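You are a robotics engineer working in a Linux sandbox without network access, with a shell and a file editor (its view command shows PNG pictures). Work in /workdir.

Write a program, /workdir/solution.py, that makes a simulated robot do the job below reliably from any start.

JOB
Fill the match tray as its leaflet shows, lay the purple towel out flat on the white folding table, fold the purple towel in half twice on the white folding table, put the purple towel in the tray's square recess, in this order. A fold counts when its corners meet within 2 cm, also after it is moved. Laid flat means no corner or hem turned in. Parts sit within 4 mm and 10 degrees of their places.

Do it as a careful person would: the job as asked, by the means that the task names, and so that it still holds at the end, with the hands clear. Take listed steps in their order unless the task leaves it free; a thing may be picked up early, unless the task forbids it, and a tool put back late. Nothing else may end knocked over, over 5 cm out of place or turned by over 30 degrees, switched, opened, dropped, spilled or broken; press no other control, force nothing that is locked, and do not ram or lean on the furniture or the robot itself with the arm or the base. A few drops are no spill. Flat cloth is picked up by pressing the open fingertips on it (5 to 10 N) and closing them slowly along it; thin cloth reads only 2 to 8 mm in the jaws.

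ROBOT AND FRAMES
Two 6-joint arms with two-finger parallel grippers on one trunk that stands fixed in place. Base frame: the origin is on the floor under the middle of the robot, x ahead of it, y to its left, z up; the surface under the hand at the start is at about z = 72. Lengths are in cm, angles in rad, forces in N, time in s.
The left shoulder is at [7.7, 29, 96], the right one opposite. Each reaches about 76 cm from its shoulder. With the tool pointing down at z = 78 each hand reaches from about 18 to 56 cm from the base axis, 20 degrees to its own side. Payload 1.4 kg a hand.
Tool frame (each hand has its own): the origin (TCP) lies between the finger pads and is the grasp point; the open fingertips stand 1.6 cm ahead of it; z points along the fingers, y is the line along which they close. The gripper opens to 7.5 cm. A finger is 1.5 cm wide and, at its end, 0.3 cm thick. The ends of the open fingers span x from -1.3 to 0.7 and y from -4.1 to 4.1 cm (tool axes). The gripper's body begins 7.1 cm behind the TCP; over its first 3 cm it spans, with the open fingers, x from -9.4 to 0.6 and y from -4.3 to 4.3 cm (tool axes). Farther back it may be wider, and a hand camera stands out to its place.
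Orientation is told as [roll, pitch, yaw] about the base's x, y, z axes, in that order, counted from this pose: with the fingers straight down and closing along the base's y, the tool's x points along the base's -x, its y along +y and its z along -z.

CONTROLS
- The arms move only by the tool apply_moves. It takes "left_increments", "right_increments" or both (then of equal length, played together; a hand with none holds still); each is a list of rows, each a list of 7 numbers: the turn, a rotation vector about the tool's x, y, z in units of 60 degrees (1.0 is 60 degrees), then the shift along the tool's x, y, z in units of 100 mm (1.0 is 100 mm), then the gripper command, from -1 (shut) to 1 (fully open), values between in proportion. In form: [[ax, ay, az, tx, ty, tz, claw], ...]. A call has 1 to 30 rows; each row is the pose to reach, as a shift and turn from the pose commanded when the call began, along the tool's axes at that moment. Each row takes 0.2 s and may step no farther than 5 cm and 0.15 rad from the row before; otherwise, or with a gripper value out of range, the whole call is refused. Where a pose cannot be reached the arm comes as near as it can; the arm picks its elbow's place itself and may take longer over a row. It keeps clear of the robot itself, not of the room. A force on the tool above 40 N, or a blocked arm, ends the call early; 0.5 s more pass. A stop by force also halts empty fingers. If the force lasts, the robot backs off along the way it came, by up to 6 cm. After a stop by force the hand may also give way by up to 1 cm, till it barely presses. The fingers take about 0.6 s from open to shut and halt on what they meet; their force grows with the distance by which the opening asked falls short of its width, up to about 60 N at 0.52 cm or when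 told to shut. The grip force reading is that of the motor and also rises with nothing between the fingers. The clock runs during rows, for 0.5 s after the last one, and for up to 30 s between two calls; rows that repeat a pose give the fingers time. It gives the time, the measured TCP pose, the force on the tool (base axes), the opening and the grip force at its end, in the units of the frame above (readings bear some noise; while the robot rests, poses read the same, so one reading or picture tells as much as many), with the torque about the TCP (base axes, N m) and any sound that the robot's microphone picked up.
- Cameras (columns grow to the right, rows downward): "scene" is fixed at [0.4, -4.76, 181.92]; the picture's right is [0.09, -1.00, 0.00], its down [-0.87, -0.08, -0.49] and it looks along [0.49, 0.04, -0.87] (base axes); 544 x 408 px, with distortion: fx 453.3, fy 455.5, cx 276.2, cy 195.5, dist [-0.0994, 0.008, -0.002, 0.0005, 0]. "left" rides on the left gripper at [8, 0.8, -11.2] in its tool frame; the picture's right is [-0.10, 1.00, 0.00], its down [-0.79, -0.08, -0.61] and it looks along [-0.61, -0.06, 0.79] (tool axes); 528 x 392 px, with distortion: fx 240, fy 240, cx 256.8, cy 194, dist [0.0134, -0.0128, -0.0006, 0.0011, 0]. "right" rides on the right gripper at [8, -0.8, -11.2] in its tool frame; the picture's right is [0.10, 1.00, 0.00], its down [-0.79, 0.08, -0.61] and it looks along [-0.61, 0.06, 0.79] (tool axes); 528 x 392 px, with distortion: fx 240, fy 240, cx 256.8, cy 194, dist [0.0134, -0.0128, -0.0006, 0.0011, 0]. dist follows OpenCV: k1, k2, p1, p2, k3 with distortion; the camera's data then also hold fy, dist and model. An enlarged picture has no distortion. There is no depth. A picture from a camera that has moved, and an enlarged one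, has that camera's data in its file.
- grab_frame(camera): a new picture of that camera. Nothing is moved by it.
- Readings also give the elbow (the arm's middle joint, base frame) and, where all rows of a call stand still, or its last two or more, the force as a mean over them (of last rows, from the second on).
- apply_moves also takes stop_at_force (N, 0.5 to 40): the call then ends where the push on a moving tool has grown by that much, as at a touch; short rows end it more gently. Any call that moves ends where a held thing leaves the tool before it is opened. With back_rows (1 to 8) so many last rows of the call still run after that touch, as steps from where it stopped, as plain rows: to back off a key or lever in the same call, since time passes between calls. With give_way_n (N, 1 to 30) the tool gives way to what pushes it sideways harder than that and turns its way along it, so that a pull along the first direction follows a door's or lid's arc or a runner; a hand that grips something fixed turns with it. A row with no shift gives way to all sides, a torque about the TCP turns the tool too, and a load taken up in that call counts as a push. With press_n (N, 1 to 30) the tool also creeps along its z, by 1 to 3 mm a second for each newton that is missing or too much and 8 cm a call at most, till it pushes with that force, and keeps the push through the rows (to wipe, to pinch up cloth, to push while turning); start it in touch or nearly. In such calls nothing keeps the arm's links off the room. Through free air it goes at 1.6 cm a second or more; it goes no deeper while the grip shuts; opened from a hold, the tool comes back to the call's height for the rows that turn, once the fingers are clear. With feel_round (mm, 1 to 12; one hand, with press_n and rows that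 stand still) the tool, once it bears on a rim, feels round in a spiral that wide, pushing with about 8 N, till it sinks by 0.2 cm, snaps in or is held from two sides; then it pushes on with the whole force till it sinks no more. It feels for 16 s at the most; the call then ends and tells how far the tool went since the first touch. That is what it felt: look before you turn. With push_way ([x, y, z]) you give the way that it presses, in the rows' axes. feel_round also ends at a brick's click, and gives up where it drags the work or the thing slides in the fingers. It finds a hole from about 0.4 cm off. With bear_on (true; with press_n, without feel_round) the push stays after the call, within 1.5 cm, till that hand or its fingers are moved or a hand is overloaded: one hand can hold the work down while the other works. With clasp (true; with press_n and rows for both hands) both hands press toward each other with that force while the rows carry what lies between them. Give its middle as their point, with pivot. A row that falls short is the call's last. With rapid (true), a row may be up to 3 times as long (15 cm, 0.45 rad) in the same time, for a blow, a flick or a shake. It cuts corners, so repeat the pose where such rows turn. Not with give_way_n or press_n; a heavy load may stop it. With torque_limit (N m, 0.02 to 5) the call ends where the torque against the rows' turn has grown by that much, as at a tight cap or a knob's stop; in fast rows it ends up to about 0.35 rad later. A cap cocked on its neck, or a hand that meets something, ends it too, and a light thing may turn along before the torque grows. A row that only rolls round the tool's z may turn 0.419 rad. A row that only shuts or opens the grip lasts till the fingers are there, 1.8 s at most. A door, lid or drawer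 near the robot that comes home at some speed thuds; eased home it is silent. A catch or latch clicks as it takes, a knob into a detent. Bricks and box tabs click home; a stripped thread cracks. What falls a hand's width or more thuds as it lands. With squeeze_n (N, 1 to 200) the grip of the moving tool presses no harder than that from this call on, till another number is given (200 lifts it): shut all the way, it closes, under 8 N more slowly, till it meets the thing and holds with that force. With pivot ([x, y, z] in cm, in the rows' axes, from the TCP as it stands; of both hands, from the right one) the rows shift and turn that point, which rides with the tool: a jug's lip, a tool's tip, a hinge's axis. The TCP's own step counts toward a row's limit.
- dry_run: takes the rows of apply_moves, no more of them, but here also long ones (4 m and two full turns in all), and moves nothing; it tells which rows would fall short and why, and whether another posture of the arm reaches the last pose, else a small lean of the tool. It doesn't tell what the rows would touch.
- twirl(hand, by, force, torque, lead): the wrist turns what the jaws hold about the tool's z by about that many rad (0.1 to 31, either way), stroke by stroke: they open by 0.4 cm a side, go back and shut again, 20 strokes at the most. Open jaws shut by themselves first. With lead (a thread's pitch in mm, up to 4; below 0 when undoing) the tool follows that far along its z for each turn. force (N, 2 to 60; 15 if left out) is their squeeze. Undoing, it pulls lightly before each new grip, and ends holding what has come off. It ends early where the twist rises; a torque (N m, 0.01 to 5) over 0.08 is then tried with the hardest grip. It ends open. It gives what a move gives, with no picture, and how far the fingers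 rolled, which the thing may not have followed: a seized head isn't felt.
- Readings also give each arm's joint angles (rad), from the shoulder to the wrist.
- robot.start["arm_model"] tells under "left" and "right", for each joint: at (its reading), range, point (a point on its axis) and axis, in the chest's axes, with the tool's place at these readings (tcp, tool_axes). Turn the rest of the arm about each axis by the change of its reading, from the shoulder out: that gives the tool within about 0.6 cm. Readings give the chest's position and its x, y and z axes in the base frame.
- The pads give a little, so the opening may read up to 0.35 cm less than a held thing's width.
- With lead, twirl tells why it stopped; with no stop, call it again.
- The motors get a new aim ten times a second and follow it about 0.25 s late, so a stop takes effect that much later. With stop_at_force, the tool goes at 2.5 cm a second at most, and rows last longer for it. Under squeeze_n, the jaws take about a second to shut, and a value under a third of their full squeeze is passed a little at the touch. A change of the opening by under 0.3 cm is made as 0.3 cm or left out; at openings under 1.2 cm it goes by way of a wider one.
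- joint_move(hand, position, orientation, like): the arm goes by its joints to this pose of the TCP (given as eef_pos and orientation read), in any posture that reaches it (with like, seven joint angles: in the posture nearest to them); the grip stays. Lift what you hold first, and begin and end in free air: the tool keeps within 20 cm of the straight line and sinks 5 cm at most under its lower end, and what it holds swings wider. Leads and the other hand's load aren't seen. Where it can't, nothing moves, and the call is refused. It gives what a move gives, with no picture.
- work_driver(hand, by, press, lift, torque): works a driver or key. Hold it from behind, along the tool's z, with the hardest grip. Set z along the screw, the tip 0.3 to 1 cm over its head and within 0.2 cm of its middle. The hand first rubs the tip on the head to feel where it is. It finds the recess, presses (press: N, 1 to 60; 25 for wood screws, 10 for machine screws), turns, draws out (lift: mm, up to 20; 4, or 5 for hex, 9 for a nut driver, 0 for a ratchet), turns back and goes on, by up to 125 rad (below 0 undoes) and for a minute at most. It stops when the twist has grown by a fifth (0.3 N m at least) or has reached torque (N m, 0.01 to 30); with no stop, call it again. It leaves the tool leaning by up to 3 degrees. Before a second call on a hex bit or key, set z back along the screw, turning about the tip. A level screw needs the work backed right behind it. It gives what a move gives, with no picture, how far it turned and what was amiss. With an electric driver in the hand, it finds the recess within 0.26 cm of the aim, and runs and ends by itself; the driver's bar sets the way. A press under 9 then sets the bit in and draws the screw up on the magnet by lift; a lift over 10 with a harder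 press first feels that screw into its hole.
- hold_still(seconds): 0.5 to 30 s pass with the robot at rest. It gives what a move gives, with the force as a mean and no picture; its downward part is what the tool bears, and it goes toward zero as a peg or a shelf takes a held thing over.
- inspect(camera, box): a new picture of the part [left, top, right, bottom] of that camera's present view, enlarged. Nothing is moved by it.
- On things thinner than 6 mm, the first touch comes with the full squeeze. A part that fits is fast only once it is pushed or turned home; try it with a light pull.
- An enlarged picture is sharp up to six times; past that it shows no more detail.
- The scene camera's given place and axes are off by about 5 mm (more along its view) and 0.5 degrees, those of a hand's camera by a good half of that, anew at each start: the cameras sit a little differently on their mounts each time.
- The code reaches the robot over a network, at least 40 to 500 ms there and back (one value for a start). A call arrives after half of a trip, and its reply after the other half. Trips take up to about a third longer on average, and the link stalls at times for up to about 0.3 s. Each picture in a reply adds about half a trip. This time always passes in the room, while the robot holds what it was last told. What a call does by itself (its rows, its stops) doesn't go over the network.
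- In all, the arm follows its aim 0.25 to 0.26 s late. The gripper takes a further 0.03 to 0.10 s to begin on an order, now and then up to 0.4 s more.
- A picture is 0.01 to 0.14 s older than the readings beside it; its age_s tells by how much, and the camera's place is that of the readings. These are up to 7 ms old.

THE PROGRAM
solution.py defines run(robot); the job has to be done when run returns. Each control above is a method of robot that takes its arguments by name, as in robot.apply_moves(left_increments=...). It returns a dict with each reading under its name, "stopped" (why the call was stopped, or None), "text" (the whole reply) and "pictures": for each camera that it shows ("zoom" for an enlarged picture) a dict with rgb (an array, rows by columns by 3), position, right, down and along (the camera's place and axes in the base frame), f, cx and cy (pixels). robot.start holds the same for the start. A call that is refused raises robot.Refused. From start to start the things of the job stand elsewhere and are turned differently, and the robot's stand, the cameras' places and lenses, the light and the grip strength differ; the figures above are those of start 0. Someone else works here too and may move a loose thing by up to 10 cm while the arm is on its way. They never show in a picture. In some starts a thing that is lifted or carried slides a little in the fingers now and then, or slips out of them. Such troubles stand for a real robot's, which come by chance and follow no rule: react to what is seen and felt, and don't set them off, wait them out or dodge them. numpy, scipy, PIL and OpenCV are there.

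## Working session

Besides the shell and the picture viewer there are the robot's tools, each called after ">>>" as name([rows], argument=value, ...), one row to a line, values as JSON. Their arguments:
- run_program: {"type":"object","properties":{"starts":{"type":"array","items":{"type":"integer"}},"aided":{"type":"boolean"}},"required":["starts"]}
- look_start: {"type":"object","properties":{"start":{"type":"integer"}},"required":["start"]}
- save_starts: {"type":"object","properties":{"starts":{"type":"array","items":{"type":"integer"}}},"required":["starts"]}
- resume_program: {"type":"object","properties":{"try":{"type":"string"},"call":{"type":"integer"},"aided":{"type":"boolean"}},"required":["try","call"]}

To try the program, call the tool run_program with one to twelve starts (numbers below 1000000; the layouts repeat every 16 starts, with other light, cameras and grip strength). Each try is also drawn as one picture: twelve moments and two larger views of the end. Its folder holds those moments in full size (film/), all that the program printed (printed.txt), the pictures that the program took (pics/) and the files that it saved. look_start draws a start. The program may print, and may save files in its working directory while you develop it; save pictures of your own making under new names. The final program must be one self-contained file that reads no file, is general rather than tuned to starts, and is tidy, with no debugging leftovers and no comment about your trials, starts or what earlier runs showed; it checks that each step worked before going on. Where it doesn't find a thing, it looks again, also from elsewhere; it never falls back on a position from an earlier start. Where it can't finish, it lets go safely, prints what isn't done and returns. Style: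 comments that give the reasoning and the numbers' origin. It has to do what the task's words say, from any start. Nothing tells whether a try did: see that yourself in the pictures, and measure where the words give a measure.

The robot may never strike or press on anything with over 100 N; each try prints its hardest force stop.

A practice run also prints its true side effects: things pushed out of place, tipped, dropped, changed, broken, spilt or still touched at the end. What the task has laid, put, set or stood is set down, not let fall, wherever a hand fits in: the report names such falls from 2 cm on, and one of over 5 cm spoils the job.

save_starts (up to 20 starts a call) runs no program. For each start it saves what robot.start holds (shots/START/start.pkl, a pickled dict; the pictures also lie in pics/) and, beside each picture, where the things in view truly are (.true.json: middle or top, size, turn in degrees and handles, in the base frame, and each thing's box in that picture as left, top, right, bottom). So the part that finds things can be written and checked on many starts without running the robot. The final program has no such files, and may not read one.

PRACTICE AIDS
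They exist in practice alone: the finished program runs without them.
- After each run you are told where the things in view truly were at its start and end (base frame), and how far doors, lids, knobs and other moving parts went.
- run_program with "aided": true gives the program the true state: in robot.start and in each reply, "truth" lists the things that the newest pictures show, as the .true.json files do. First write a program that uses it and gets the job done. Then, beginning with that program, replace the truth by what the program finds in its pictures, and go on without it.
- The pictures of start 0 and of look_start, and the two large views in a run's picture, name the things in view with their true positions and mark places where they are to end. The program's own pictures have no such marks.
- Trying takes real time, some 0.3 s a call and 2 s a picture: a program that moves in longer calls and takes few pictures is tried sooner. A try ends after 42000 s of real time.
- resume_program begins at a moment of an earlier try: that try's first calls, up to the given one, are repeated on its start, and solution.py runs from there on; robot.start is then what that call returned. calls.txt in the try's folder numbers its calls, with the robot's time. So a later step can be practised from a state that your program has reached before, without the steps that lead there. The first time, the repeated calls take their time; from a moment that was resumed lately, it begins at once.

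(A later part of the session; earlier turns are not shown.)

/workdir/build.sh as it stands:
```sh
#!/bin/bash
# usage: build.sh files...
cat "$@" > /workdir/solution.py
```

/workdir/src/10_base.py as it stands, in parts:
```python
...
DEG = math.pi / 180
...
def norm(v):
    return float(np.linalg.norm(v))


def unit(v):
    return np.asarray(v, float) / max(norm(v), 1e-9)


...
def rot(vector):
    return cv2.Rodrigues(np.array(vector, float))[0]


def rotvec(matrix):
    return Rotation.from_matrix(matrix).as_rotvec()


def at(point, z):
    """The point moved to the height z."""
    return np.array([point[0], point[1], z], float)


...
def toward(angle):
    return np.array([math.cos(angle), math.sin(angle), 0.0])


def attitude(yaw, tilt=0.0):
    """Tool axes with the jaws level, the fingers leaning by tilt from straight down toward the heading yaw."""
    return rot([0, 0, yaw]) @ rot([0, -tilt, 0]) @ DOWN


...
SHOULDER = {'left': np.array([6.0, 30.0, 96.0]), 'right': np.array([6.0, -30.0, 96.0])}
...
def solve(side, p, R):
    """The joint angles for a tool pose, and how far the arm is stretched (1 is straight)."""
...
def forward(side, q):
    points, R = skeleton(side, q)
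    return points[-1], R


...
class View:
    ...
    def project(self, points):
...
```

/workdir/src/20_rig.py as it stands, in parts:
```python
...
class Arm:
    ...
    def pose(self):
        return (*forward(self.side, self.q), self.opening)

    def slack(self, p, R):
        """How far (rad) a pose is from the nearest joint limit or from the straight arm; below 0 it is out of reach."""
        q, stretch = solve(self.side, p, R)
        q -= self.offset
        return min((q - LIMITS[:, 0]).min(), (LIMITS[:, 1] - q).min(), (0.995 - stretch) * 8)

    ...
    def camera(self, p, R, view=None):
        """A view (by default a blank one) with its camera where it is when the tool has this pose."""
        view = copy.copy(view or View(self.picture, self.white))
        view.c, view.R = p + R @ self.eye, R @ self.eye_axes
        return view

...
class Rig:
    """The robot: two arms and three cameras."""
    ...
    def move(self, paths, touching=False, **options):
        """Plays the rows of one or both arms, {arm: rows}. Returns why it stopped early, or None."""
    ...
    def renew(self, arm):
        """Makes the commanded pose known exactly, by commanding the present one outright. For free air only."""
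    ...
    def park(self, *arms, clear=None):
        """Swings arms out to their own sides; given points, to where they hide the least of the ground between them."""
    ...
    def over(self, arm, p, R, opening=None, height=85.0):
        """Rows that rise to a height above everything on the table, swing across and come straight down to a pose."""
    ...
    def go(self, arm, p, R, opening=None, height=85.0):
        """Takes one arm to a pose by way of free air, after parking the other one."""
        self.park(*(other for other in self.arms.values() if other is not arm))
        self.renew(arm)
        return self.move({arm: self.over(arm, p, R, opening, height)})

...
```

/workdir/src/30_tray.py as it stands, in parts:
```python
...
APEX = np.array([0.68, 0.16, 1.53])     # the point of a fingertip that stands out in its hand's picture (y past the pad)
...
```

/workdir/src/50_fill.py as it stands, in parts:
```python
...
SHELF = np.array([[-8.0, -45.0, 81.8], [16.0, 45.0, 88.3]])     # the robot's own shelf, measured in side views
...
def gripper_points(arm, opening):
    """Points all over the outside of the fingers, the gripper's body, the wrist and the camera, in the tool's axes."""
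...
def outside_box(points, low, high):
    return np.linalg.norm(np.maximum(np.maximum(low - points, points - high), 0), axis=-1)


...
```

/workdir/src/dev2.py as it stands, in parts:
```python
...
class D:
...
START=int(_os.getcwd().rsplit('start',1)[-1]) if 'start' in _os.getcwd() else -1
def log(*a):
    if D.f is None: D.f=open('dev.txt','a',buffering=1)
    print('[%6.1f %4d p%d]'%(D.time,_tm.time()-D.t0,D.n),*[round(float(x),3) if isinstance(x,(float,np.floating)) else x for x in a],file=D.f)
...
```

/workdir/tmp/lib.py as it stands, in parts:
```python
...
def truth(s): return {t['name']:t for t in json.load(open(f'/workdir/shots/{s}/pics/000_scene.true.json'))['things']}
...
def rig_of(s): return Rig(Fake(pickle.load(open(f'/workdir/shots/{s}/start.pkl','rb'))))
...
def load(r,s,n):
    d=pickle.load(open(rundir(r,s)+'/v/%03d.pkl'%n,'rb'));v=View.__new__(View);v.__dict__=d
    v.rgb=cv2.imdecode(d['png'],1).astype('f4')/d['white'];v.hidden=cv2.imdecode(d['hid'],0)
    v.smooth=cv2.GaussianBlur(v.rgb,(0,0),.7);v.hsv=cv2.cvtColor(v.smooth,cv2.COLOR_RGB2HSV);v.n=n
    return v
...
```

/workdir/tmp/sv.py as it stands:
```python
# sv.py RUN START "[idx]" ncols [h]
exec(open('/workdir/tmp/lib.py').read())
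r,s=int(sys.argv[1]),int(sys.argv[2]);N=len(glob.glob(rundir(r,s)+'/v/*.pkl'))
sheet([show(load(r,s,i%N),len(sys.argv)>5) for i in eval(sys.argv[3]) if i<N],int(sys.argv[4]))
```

View /workdir/tmp/a.png

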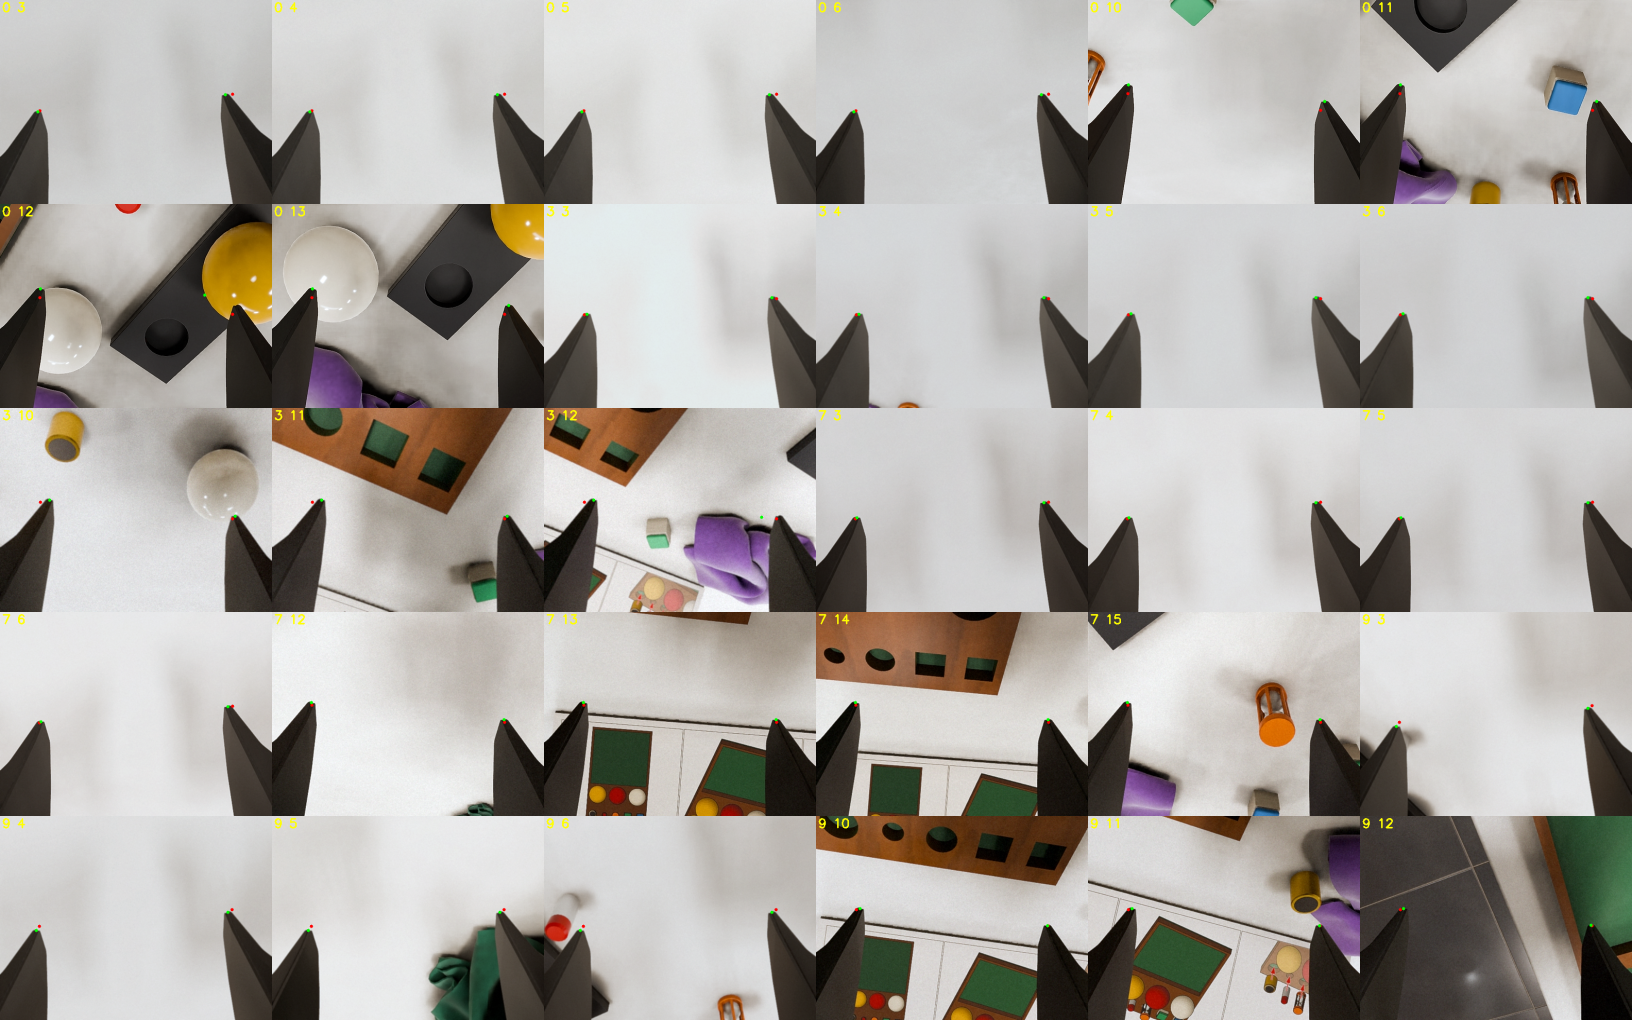

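```bash
cd /workdir; cat > tmp/q.py <<'E'
exec(open('/workdir/tmp/lib.py').read())
out=[]
for s in range(16):
  rig=rig_of(s)
  for arm in rig.arms.values():
    pic=dict(arm.picture);view=arm.camera(np.zeros(3),np.eye(3));res=[]
    value=cv2.resize(view.rgb.max(-1),None,fx=4,fy=4,interpolation=cv2.INTER_CUBIC);grid=np.stack(np.meshgrid(*map(np.arange,view.size*4)),-1)
    for sign in -1,1:
        apex=APEX*[1,sign,1]+[0,sign*arm.gap/2,0]
        expected,scale=view.project(apex)*4+1.5,view.scale(apex)*4
        ahead=unit(view.project(apex+[0.05,0,0.1])*4+1.5-expected)
        near=np.linalg.norm(grid-expected,axis=-1)<1.2*scale
        dark,bright=np.percentile(value[near],[4,60])
        finger=(near&(value<(dark+bright)/2)).astype(np.uint8)
        contour=max(cv2.findContours(finger,cv2.RETR_EXTERNAL,cv2.CHAIN_APPROX_NONE)[0],key=cv2.contourArea)[:,0].astype(float)
        reach=contour@ahead;tip=contour[reach>reach.max()-0.08*scale].mean(0)
        around=np.linalg.norm(grid-tip,axis=-1)<0.5*scale
        res+=[*(tip-expected)/scale,finger[around].mean()]
    if .24<res[2]<.36 and .24<res[5]<.36: out.append(res)
out=np.array(out);print(len(out),out.mean(0),np.median(out[:,3]-out[:,0]),np.std(out[:,3]-out[:,0]))
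E
python3 tmp/q.py; grep -v "fit q" runs/008_start7/dev.txt | cut -c1-200 | sed -n 9,22p;  python3 tmp/sv.py 8 7 "[24,25,26,27,28,29]" 3 h; python3 - <<'E'
exec(open('/workdir/tmp/lib.py').read())
for n in 26,27,28,29:
    v=load(8,7,n);a=v.arms[v.cam];q=a['read']+a['offset'];print(n,v.cam,forward(v.cam,q)[0],q,v.truth['white match ball']['centre'])
E
```

```text
19 [ 0.02 -0.09  0.29  0.01 -0.02  0.27] -0.046378355379345315 0.1825404305674714
[  70.0  202 p19] adjust tray [ 34.84 -34.66   0.  ] 0.326 (array([ 1.39,  0.47,  0.75,  2.12,  1.19, -0.13]), array([  8.09,   0.77, -11.22])) (array([ 0.74, -0.45,  0.49, -1.  , -0.41,  0.35]), arra
[ 123.4  356 p26] search [('white ball', np.float64(0.73), 1.0), ('red ball', np.float64(0.94), 0.9), ('yellow ball', np.float64(0.89), 0.1), ('blue chalk', np.float64(0.83), 1.0), ('green chalk', np.
[ 123.4  356 p26] plan white ball cost 2.095 right take yaw/tilt 16.47 -24.093 seat put 0.326 15.0
[ 137.1  396 p28]    pfit white ball q 0.521 d [ 0.48 -0.74 -0.2 ]
[ 137.1  396 p28] close_look True [19.19  3.75 74.61] vs truth [-0.41 -0.35 -0.49]
[ 169.4  476 p28] take_part None gap 7.5
[ 169.4  476 p28] plan white ball cost 1.737 right take yaw/tilt -0.0 -25.0 seat put 0.326 15.0
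[ 174.7  492 p30]    pfit white ball q 0.0 d [0. 0. 0.]
[ 174.7  492 p30] close_look False None vs truth None
[ 174.7  492 p30] take_part None gap 7.5
[ 310.6  864 p44] search [('white ball', np.float64(0.47), 51.0)]
[ 310.6  864 p44] plan white ball cost 0.17 right take yaw/tilt -0.0 15.0 seat put 0.326 15.0
[ 316.4  885 p46]    pfit white ball q 0.455 d [ 0.45 -0.68 -0.48]
[ 316.4  885 p46] close_look True [ 55.2  -33.5   74.35] vs truth [ 35.6  -37.6   -0.75]
26 right [ 32.71 -11.47  83.95] [0.44 0.62 1.66 1.04 0.2  0.55] [19.6, 4.1, 75.1]
27 right [ 32.71 -11.47  83.95] [0.44 0.62 1.66 1.04 0.2  0.55] [19.6, 4.1, 75.1]
28 right [ 32.87 -12.25  83.85] [0.39 0.59 1.71 1.02 0.19 0.76] [19.6, 4.1, 75.1]
29 right [ 32.87 -12.25  83.85] [0.39 0.59 1.71 1.02 0.19 0.76] [19.6, 4.1, 75.1]
```

View /workdir/tmp/a.png

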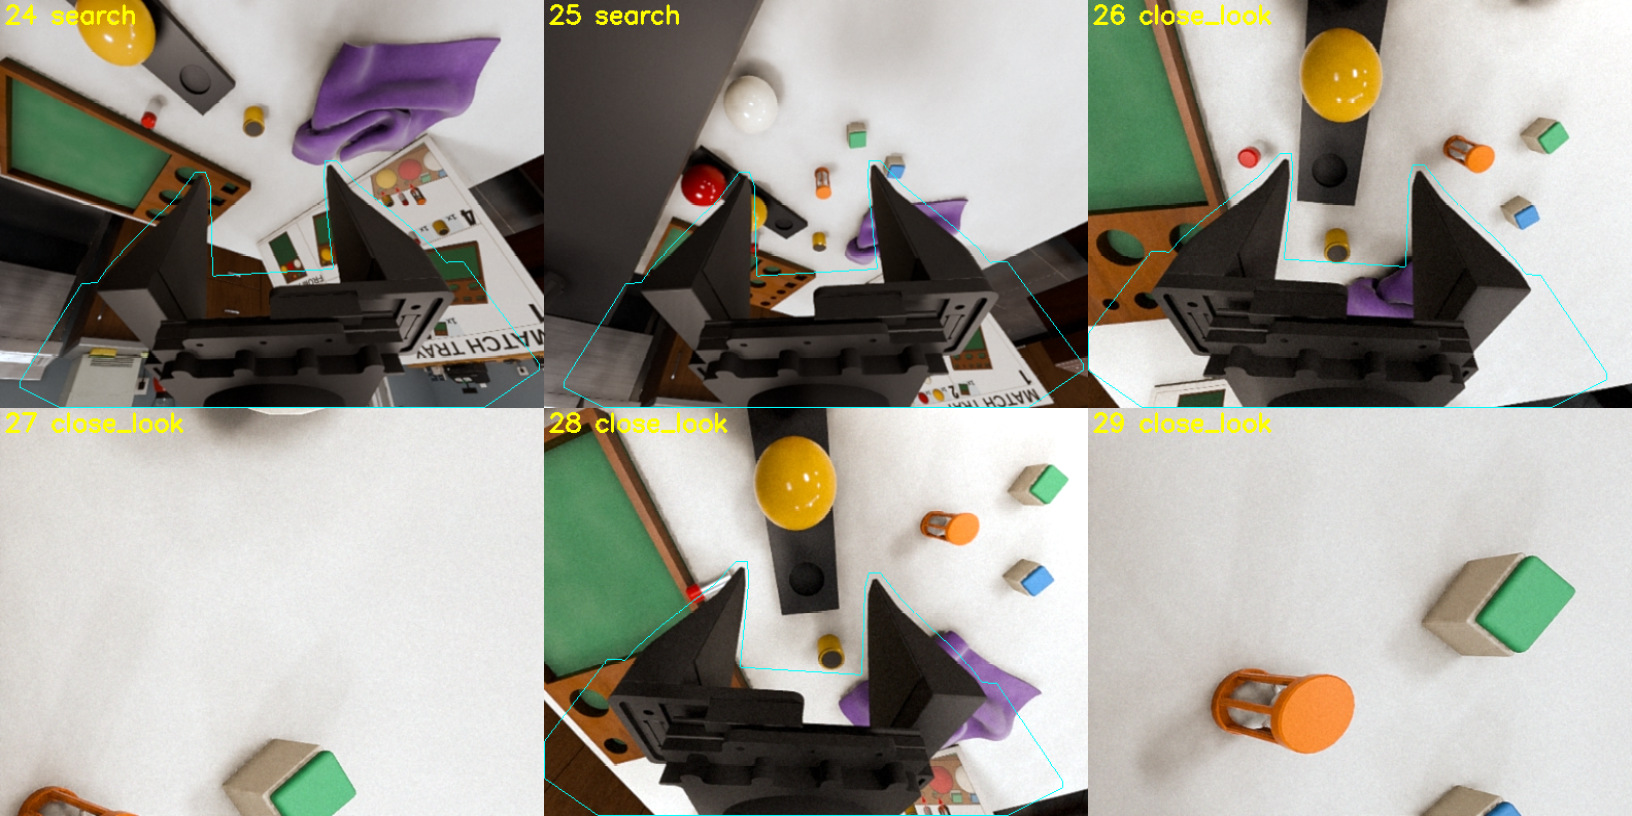

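```bash
cd /workdir; cat > tmp/e6.py <<'E'

def run(robot):
    rig=Rig(robot);left,right=rig.arms.values()
    def dry(arm,poses):
        p0,R0=arm.command
        r=robot.dry_run(**{arm.side+'_increments':[[*map(float,rotvec(R0.T@R)/(60*DEG)),*map(float,(p-p0)@R0/10),1.0] for p,R,*_ in poses]})
        return r
    rig.park(left,right);rig.renew(right)
    R=rot([0,25*DEG,0])@attitude(15*DEG);p=np.array([22.5,4.1,82.])
    rows=rig.over(right,p,R)
    r=dry(right,rows[-30:]);log({k:v for k,v in r.items() if k not in('truth',)})
    stopped=rig.move({right:rows});log(stopped,D.last['text'],[k for k in D.last])
    log(right.pose[0],right.command[0])
    rig.renew(right);right.command_known=False;rig.renew(right)
    rig.go(right,np.array([38,-15,90.]),attitude(20*DEG,10*DEG));right.command_known=False;rig.renew(right)
    out=[];rng=np.random.default_rng(START)
    t=_tm.time()
    while len(out)<260:
        p=np.array([rng.uniform(16,36),rng.uniform(-40,20),rng.choice([75,75,80,86,95])]);R=attitude(rng.uniform(-120,170)*DEG,rng.uniform(-40,30)*DEG)
        if right.slack(p,R)<.08 or outside_box(p+gripper_points(right,7.5)@R.T,*SHELF).min()<.3: continue
        try: out.append((p,R,dry(right,[(p,R)])['text']))
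        except robot.Refused as e: out.append((p,R,'REF '+str(e)))
    _pk.dump(out,open('dry.pkl','wb'));log('dry time',_tm.time()-t,rig.robot.hold_still(seconds=.5)['time'])
E
./build.sh src/[1-5]0_*.py src/dev2.py tmp/e6.py
```

```text
(no output)
```

>>> run_program(starts=[7], aided=true)

```text
start 7: the program ran to its end; ended at 88 s after 269 calls; force stops 0; side effects: none; picture: runs/009_start7/film.png
truly, at the start (base frame, cm): red match ball middle [19.5, -10.2, 75.8], turned -101.0 degrees; yellow match ball middle [27.3, -11.8, 75.8], turned -101.0 degrees; white match ball middle [19.6, 4.1, 75.1], turned 173.0 degrees; blue match chalk middle [41.7, 7.5, 73.3], turned -148.0 degrees; green match chalk middle [33.3, 8.0, 73.3], turned -46.0 degrees; sand shot timer middle [34.0, -0.4, 74.5], turned -110.0 degrees; capped tip pick middle [32.7, -19.8, 74.1], turned -4.0 degrees; round tip shaper middle [43.6, -13.3, 73.5], turned 27.0 degrees; purple towel middle [54.4, -3.6, 73.7], its own corners [[48.4, -4.5, 72.3], [53.3, -12.3, 72.4], [59.7, -11.2, 72.4], [58.3, 10.3, 72.8]], 43% lying open; white folding table top [49.0, 25.0, 72.0], turned -90.0 degrees; tray's square recess top [28.0, -34.9, 72.4], turned -90.0 degrees; black ball rest middle [27.3, -11.8, 72.6], turned -101.0 degrees; wooden match tray middle [34.5, -34.9, 72.9], turned -90.0 degrees; match tray leaflet middle [75.0, -20.9, 85.3], turned -89.0 degrees
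truly, at the end (base frame, cm): red match ball middle [19.5, -10.2, 75.8], turned -101.0 degrees; yellow match ball middle [27.3, -11.8, 75.8], turned -101.0 degrees; white match ball middle [19.6, 4.1, 75.1], turned 173.0 degrees; blue match chalk middle [41.7, 7.5, 73.3], turned -148.0 degrees; green match chalk middle [33.3, 8.0, 73.3], turned -46.0 degrees; sand shot timer middle [34.0, -0.4, 74.5], turned -110.0 degrees; capped tip pick middle [32.7, -19.8, 74.1], turned -4.0 degrees; round tip shaper middle [43.6, -13.3, 73.5], turned 27.0 degrees; purple towel middle [54.4, -3.6, 73.7], its own corners [[48.4, -4.5, 72.3], [53.3, -12.3, 72.4], [59.7, -11.2, 72.4], [58.3, 10.3, 72.8]], 43% lying open; white folding table top [49.0, 25.0, 72.0], turned -90.0 degrees; tray's square recess top [28.0, -34.9, 72.4], turned -90.0 degrees; black ball rest middle [27.3, -11.8, 72.6], turned -101.0 degrees; wooden match tray middle [34.5, -34.9, 72.9], turned -90.0 degrees; green t-shirt middle [31.9, 57.0, 75.5], its own corners (two of the hem, then the upper outer ends) [[23.8, 57.5, 72.2], [31.4, 59.3, 72.1], [33.5, 47.2, 72.1], [25.8, 64.3, 72.3]], the middle of its top edge [41.1, 51.7, 72.2], 17% lying open; match tray leaflet middle [75.0, -20.9, 85.3], turned -89.0 degrees
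```

```bash
cd /workdir; cut -c1-1500 runs/009_start7/dev.txt; python3 - <<'E'
exec(open('/workdir/tmp/lib.py').read())
import re,collections
out=pickle.load(open('runs/009_start7/dry.pkl','rb'))
print(collections.Counter(re.sub(r'[-\d.]+','#',t)[:200] for p,R,t in out).most_common(12))
E
```

```text
[   5.5   18 p0] {'stopped': None, 'text': 'right hand would fall short: row 14, 15, 16, 17, 18, 19, 20, 21, 22, 23, 24, 25 (row 14: joint 4 at its end (1 is at the shoulder); short by 3.2 cm and 0.07 rad; another posture of the arm reaches the last pose)', 'right hand would fall short': 'row 14, 15, 16, 17, 18, 19, 20, 21, 22, 23, 24, 25 (row 14: joint 4 at its end (1 is at the shoulder); short by 3.2 cm and 0.07 rad; another posture of the arm reaches the last pose)', 'pictures': {}}
[  12.9   38 p0] None time: 12.9
left_eef_pos: [14.66, 54.49, 97.07]
left_orientation: [0.012, -0.178, 1.217]
left_ft_force: [-0.5, 0.1, 0.4]
left_wrist_torque: [0.0, 0.02, 0.03]
left_finger_gap: 7.5
left_gripper_force: 0.1
left_joint angles: [-1.223, -0.044, 0.0, 1.888, 1.119, 1.581, -0.007]
left_elbow: [6.3, 30.79, 122.4]
right_eef_pos: [33.09, -10.97, 84.13]
right_orientation: [0.082, 0.253, -0.092]
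right_ft_force: [-0.5, -0.1, -0.1]
right_wrist_torque: [-0.03, 0.03, 0.05]
right_finger_gap: 7.5
right_gripper_force: 0.0
right_joint angles: [0.445, 0.637, 0.0, 1.621, 1.061, 1.37, 0.532]
right_elbow: [22.01, -22.41, 117.2]
right joints allow a turn about the tool's z of: [1.571, -2.618]
chest position: [0.02, 0.01, 95.97]
chest axes: [[1.0, 0.0, 0.0], [0.0, 1.0, 0.0], [0.0, 0.0, 1.0]] ['stopped', 'text', 'time', 'left_eef_pos', 'left_orientation', 'left_ft_force', 'left_wrist_torque', 'left_finger_gap', 'left_gripper_force', 'left_joint angles', 'left_elbow', 'right_eef_pos', 'right_orientation', 'right_ft_force', 'right_wrist_torque', 'right_finger_gap', 'right_gripper_force', 'right_joint angles', 'right_elbow', "right joints allow a turn about the tool's z of", 'chest position', 'chest axes', 'truth', 'pictures']
[  12.9   38 p0] [ 33.09 -10.97  84.13] [22.14  4.16 81.48]
[  87.4  294 p0] dry time 240.344 87.4
[('every row is in reach', 258), ("right hand would fall short: row # (row #: the arm would meet the robot's body; short by # cm and # rad; no clear posture reaches the last pose from here; it does with the tool turned by [#, #, #] rad", 2)]
```

```bash
cd /workdir; python3 - <<'E'
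exec(open('/workdir/tmp/lib.py').read())
out=pickle.load(open('runs/009_start7/dry.pkl','rb'))
for p,R,t in out:
    if 'short' in t: print(p,solve('right',p,R),outside_box(p+gripper_points(rig_of(7).arms['right'],7.5)@R.T,*SHELF).min(),t)
rig=rig_of(7);right=rig.arms['right']
right.read=solve('right',at(SHOULDER['right']+26*toward(-70*DEG),97),attitude(-70*DEG,10*DEG))[0]
R=rot([0,25*DEG,0])@attitude(15*DEG);p=np.array([22.5,4.1,82.])
for i,r in enumerate(rig.over(right,p,R)):
    if i>8: print(i+1,r[0],*solve('right',*r[:2]))
print([(j['range']) for j in rig.robot.start['arm_model']['right']['joints']] if 'joints' in rig.robot.start['arm_model']['right'] else rig.robot.start['arm_model']['right'])
E
head -12 runs/009_start7/calls.txt
```

```text
[ 22.44 -10.7   75.  ] (array([ 0.92,  0.43,  2.34,  0.3 ,  0.04, -0.5 ]), 0.4970884716074068) 1.0132209753276917 right hand would fall short: row 1 (row 1: the arm would meet the robot's body; short by 0.6 cm and 0.035 rad; no clear posture reaches the last pose from here; it does with the tool turned by [-0.157, 0.209, 0.017] rad about the base axes)
[ 21.6  -25.46  75.  ] (array([-0.29,  0.3 ,  2.81,  0.12,  0.29,  1.29]), 0.28419139451548203) 0.42589804899924033 right hand would fall short: row 1 (row 1: the arm would meet the robot's body; short by 1.6 cm and 0.14 rad; no clear posture reaches the last pose from here; it does with the tool turned by [0.0, 0.244, 0.07] rad about the base axes)
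10 [ 37.97 -44.38  96.59] [-0.49  0.48  1.28  1.38  0.11  0.17] 0.8668053898499081
11 [ 40.47 -41.04  96.07] [-0.39  0.56  1.2   1.42  0.12  0.19] 0.8877089374512831
12 [ 42.56 -37.25  95.42] [-0.28  0.64  1.11  1.46  0.14  0.21] 0.9072063680782333
13 [ 44.14 -33.12  94.67] [-0.18  0.71  1.02  1.5   0.16  0.24] 0.9250120834070832
14 [ 45.15 -28.74  93.83] [-0.07  0.79  0.93  1.53  0.17  0.26] 0.940913814811424
15 [ 45.55 -24.27  92.91] [0.04 0.87 0.84 1.57 0.19 0.29] 0.9547761557777306
16 [ 45.34 -19.83  91.94] [0.14 0.94 0.76 1.61 0.2  0.31] 0.966541478079441
17 [ 44.58 -15.57  90.95] [0.24 1.01 0.68 1.64 0.22 0.33] 0.9762280732797785
18 [ 43.33 -11.6   89.95] [0.33 1.08 0.6  1.68 0.23 0.35] 0.9839254712218028
19 [41.71 -8.02 88.97] [0.42 1.14 0.53 1.71 0.24 0.37] 0.9897869895965181
20 [39.84 -4.89 88.05] [0.5  1.2  0.46 1.74 0.26 0.39] 0.9940196529958577
21 [37.88 -2.23 87.19] [0.57 1.25 0.4  1.77 0.27 0.41] 0.9968716776102664
22 [35.95 -0.07 86.43] [0.64 1.3  0.35 1.79 0.28 0.42] 0.9986177433702508
23 [34.18  1.62 85.78] [0.69 1.34 0.3  1.81 0.29 0.44] 0.9995422669097545
24 [32.69  2.87 85.27] [0.73 1.37 0.27 1.82 0.29 0.44] 0.9999208484248496
25 [31.59  3.71 85.  ] [0.76 1.39 0.24 1.84 0.3  0.45] 1.0003549574874424
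26 [30.17  3.78 85.  ] [0.78 1.2  0.63 1.64 0.3  0.47] 0.981215173000196
27 [27.74  3.9  85.  ] [0.82 1.07 0.88 1.5  0.31 0.51] 0.9493615497867862
28 [25.32  4.03 85.  ] [0.86 0.98 1.05 1.41 0.33 0.55] 0.9187543639986783
29 [23.9  4.1 85. ] [0.89 0.93 1.14 1.36 0.33 0.58] 0.9014991065017848
30 [23.2  4.1 83.5] [0.9  0.93 1.2  1.29 0.34 0.59] 0.8872023507899368
31 [22.5  4.1 82. ] [0.91 0.93 1.26 1.23 0.34 0.6 ] 0.87383091539151
{'at': [0.26093, 0.21241, 0.0, 1.75755, 1.15907, 1.56032, 0.25918], 'range': [[-2.58309, 3.01942], [-1.53589, 2.05949], [0.0, 0.0], [0.03491, 3.05433], [-1.53589, 1.53589], [0.03491, 3.10669], [-2.05949, 2.05949]], 'point': [[6.0, -30.0, -4.09], [7.93, -29.48, 0.0], [7.93, -29.48, 0.0], [13.31, -28.04, 25.81], [37.37, -21.62, 21.81], [41.28, -20.58, 14.46], [37.49, -21.55, 10.88]], 'axis': [[0.0, 0.0, 1.0], [-0.2581, 0.9661, 0.0], [0.0, 0.0, 0.0], [-0.2581, 0.9661, 0.0], [-0.2581, 0.9661, 0.0], [-0.9661, -0.258, -0.0125], [0.0094, 0.0133, -0.9999]], 'slides': [False, False, False, False, False, False, False], 'tcp': [33.22, -21.38, -2.26], 'tool_axes': [[-1.0, -0.0018, -0.0094], [-0.0019, 0.9999, 0.0133], [0.0094, 0.0133, -0.9999]]}
1 4.6 s apply_moves
2 5.5 s joint_move
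3 5.8 s dry_run
4 9.7 s apply_moves
5 12.9 s apply_moves
6 13.9 s joint_move
7 16.2 s apply_moves
8 17.2 s joint_move
9 17.5 s dry_run
10 17.7 s dry_run
11 18.0 s dry_run
12 18.2 s dry_run
```

```bash
cd /workdir; awk -F'[][]' '$2+0>541' runs/008_start9/dev.txt | grep -v "\] fit q" | cut -c1-150 | head -24; python3 tmp/sv.py 8 9 "[116,117,118,119,120,121,122,123]" 4 h
```

```text
[ 541.1 2115 p112] seat_part None
[ 541.1 2117 p113]    pfit blue chalk q 0.554 d [-0.18 -0.07  0.17]
[ 541.1 2117 p113] check_seated True true off [-0.1  -0.1  -0.05] 0
[ 541.1 2117 p113] plan green chalk cost 0.667 right take yaw/tilt -10.135 15.0 seat put 89.447 15.0
[ 544.8 2129 p114] close_look False [ 33.8  -10.76  73.35] vs truth [ 0.6  -0.06 -0.05]
[ 544.8 2129 p114] take_part None gap 4.0
[ 544.8 2129 p114] plan green chalk cost 0.699 right take yaw/tilt -8.554 15.0 seat put 89.447 15.0
[ 547.7 2138 p116]    pfit green chalk q 0.865 d [-0.04  0.01  0.07]
[ 547.7 2138 p116] close_look True [32.14 -8.87 73.42] vs truth [0.54 0.03 0.12]
[ 553.6 2155 p116] take_part [ 0.13 -0.    1.8 ] gap 2.31
[ 561.8 2189 p118]    pfit green chalk q 0.636 d [-0.2   0.09 -0.09]
[ 561.8 2189 p118] aim None true off [0.1  0.2  3.75] F [-0.9 -0.3  0.5]
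[ 561.8 2189 p118] seat_part not seen
[ 565.2 2206 p120]    pfit green chalk q 0.758 d [-0.25  0.11  0.02]
[ 565.2 2206 p120] aim None true off [-0.   -0.    3.65] F [ 0.7 -0.1  0.5]
[ 565.2 2206 p120] seat_part not seen
[ 569.0 2225 p122]    pfit green chalk q 0.636 d [-0.23  0.11 -0.02]
[ 569.0 2225 p122] aim None true off [-0.1  -0.    3.35] F [-3.2 -0.6  0.7]
[ 569.0 2225 p122] seat_part not seen
[ 581.0 2280 p122] plan green chalk cost 0.808 right take yaw/tilt 81.381 15.0 seat put 89.345 15.0
[ 587.6 2304 p124]    pfit green chalk q 0.8 d [-0.05 -0.18  0.18]
[ 587.6 2304 p124] close_look True [32.07 -8.97 73.53] vs truth [0.47 0.03 0.23]
[ 593.1 2325 p124] take_part [ 0.2  -0.    1.81] gap 2.31
[ 598.5 2353 p126]    pfit green chalk q 0.441 d [-0.04  0.03 -0.11]
```

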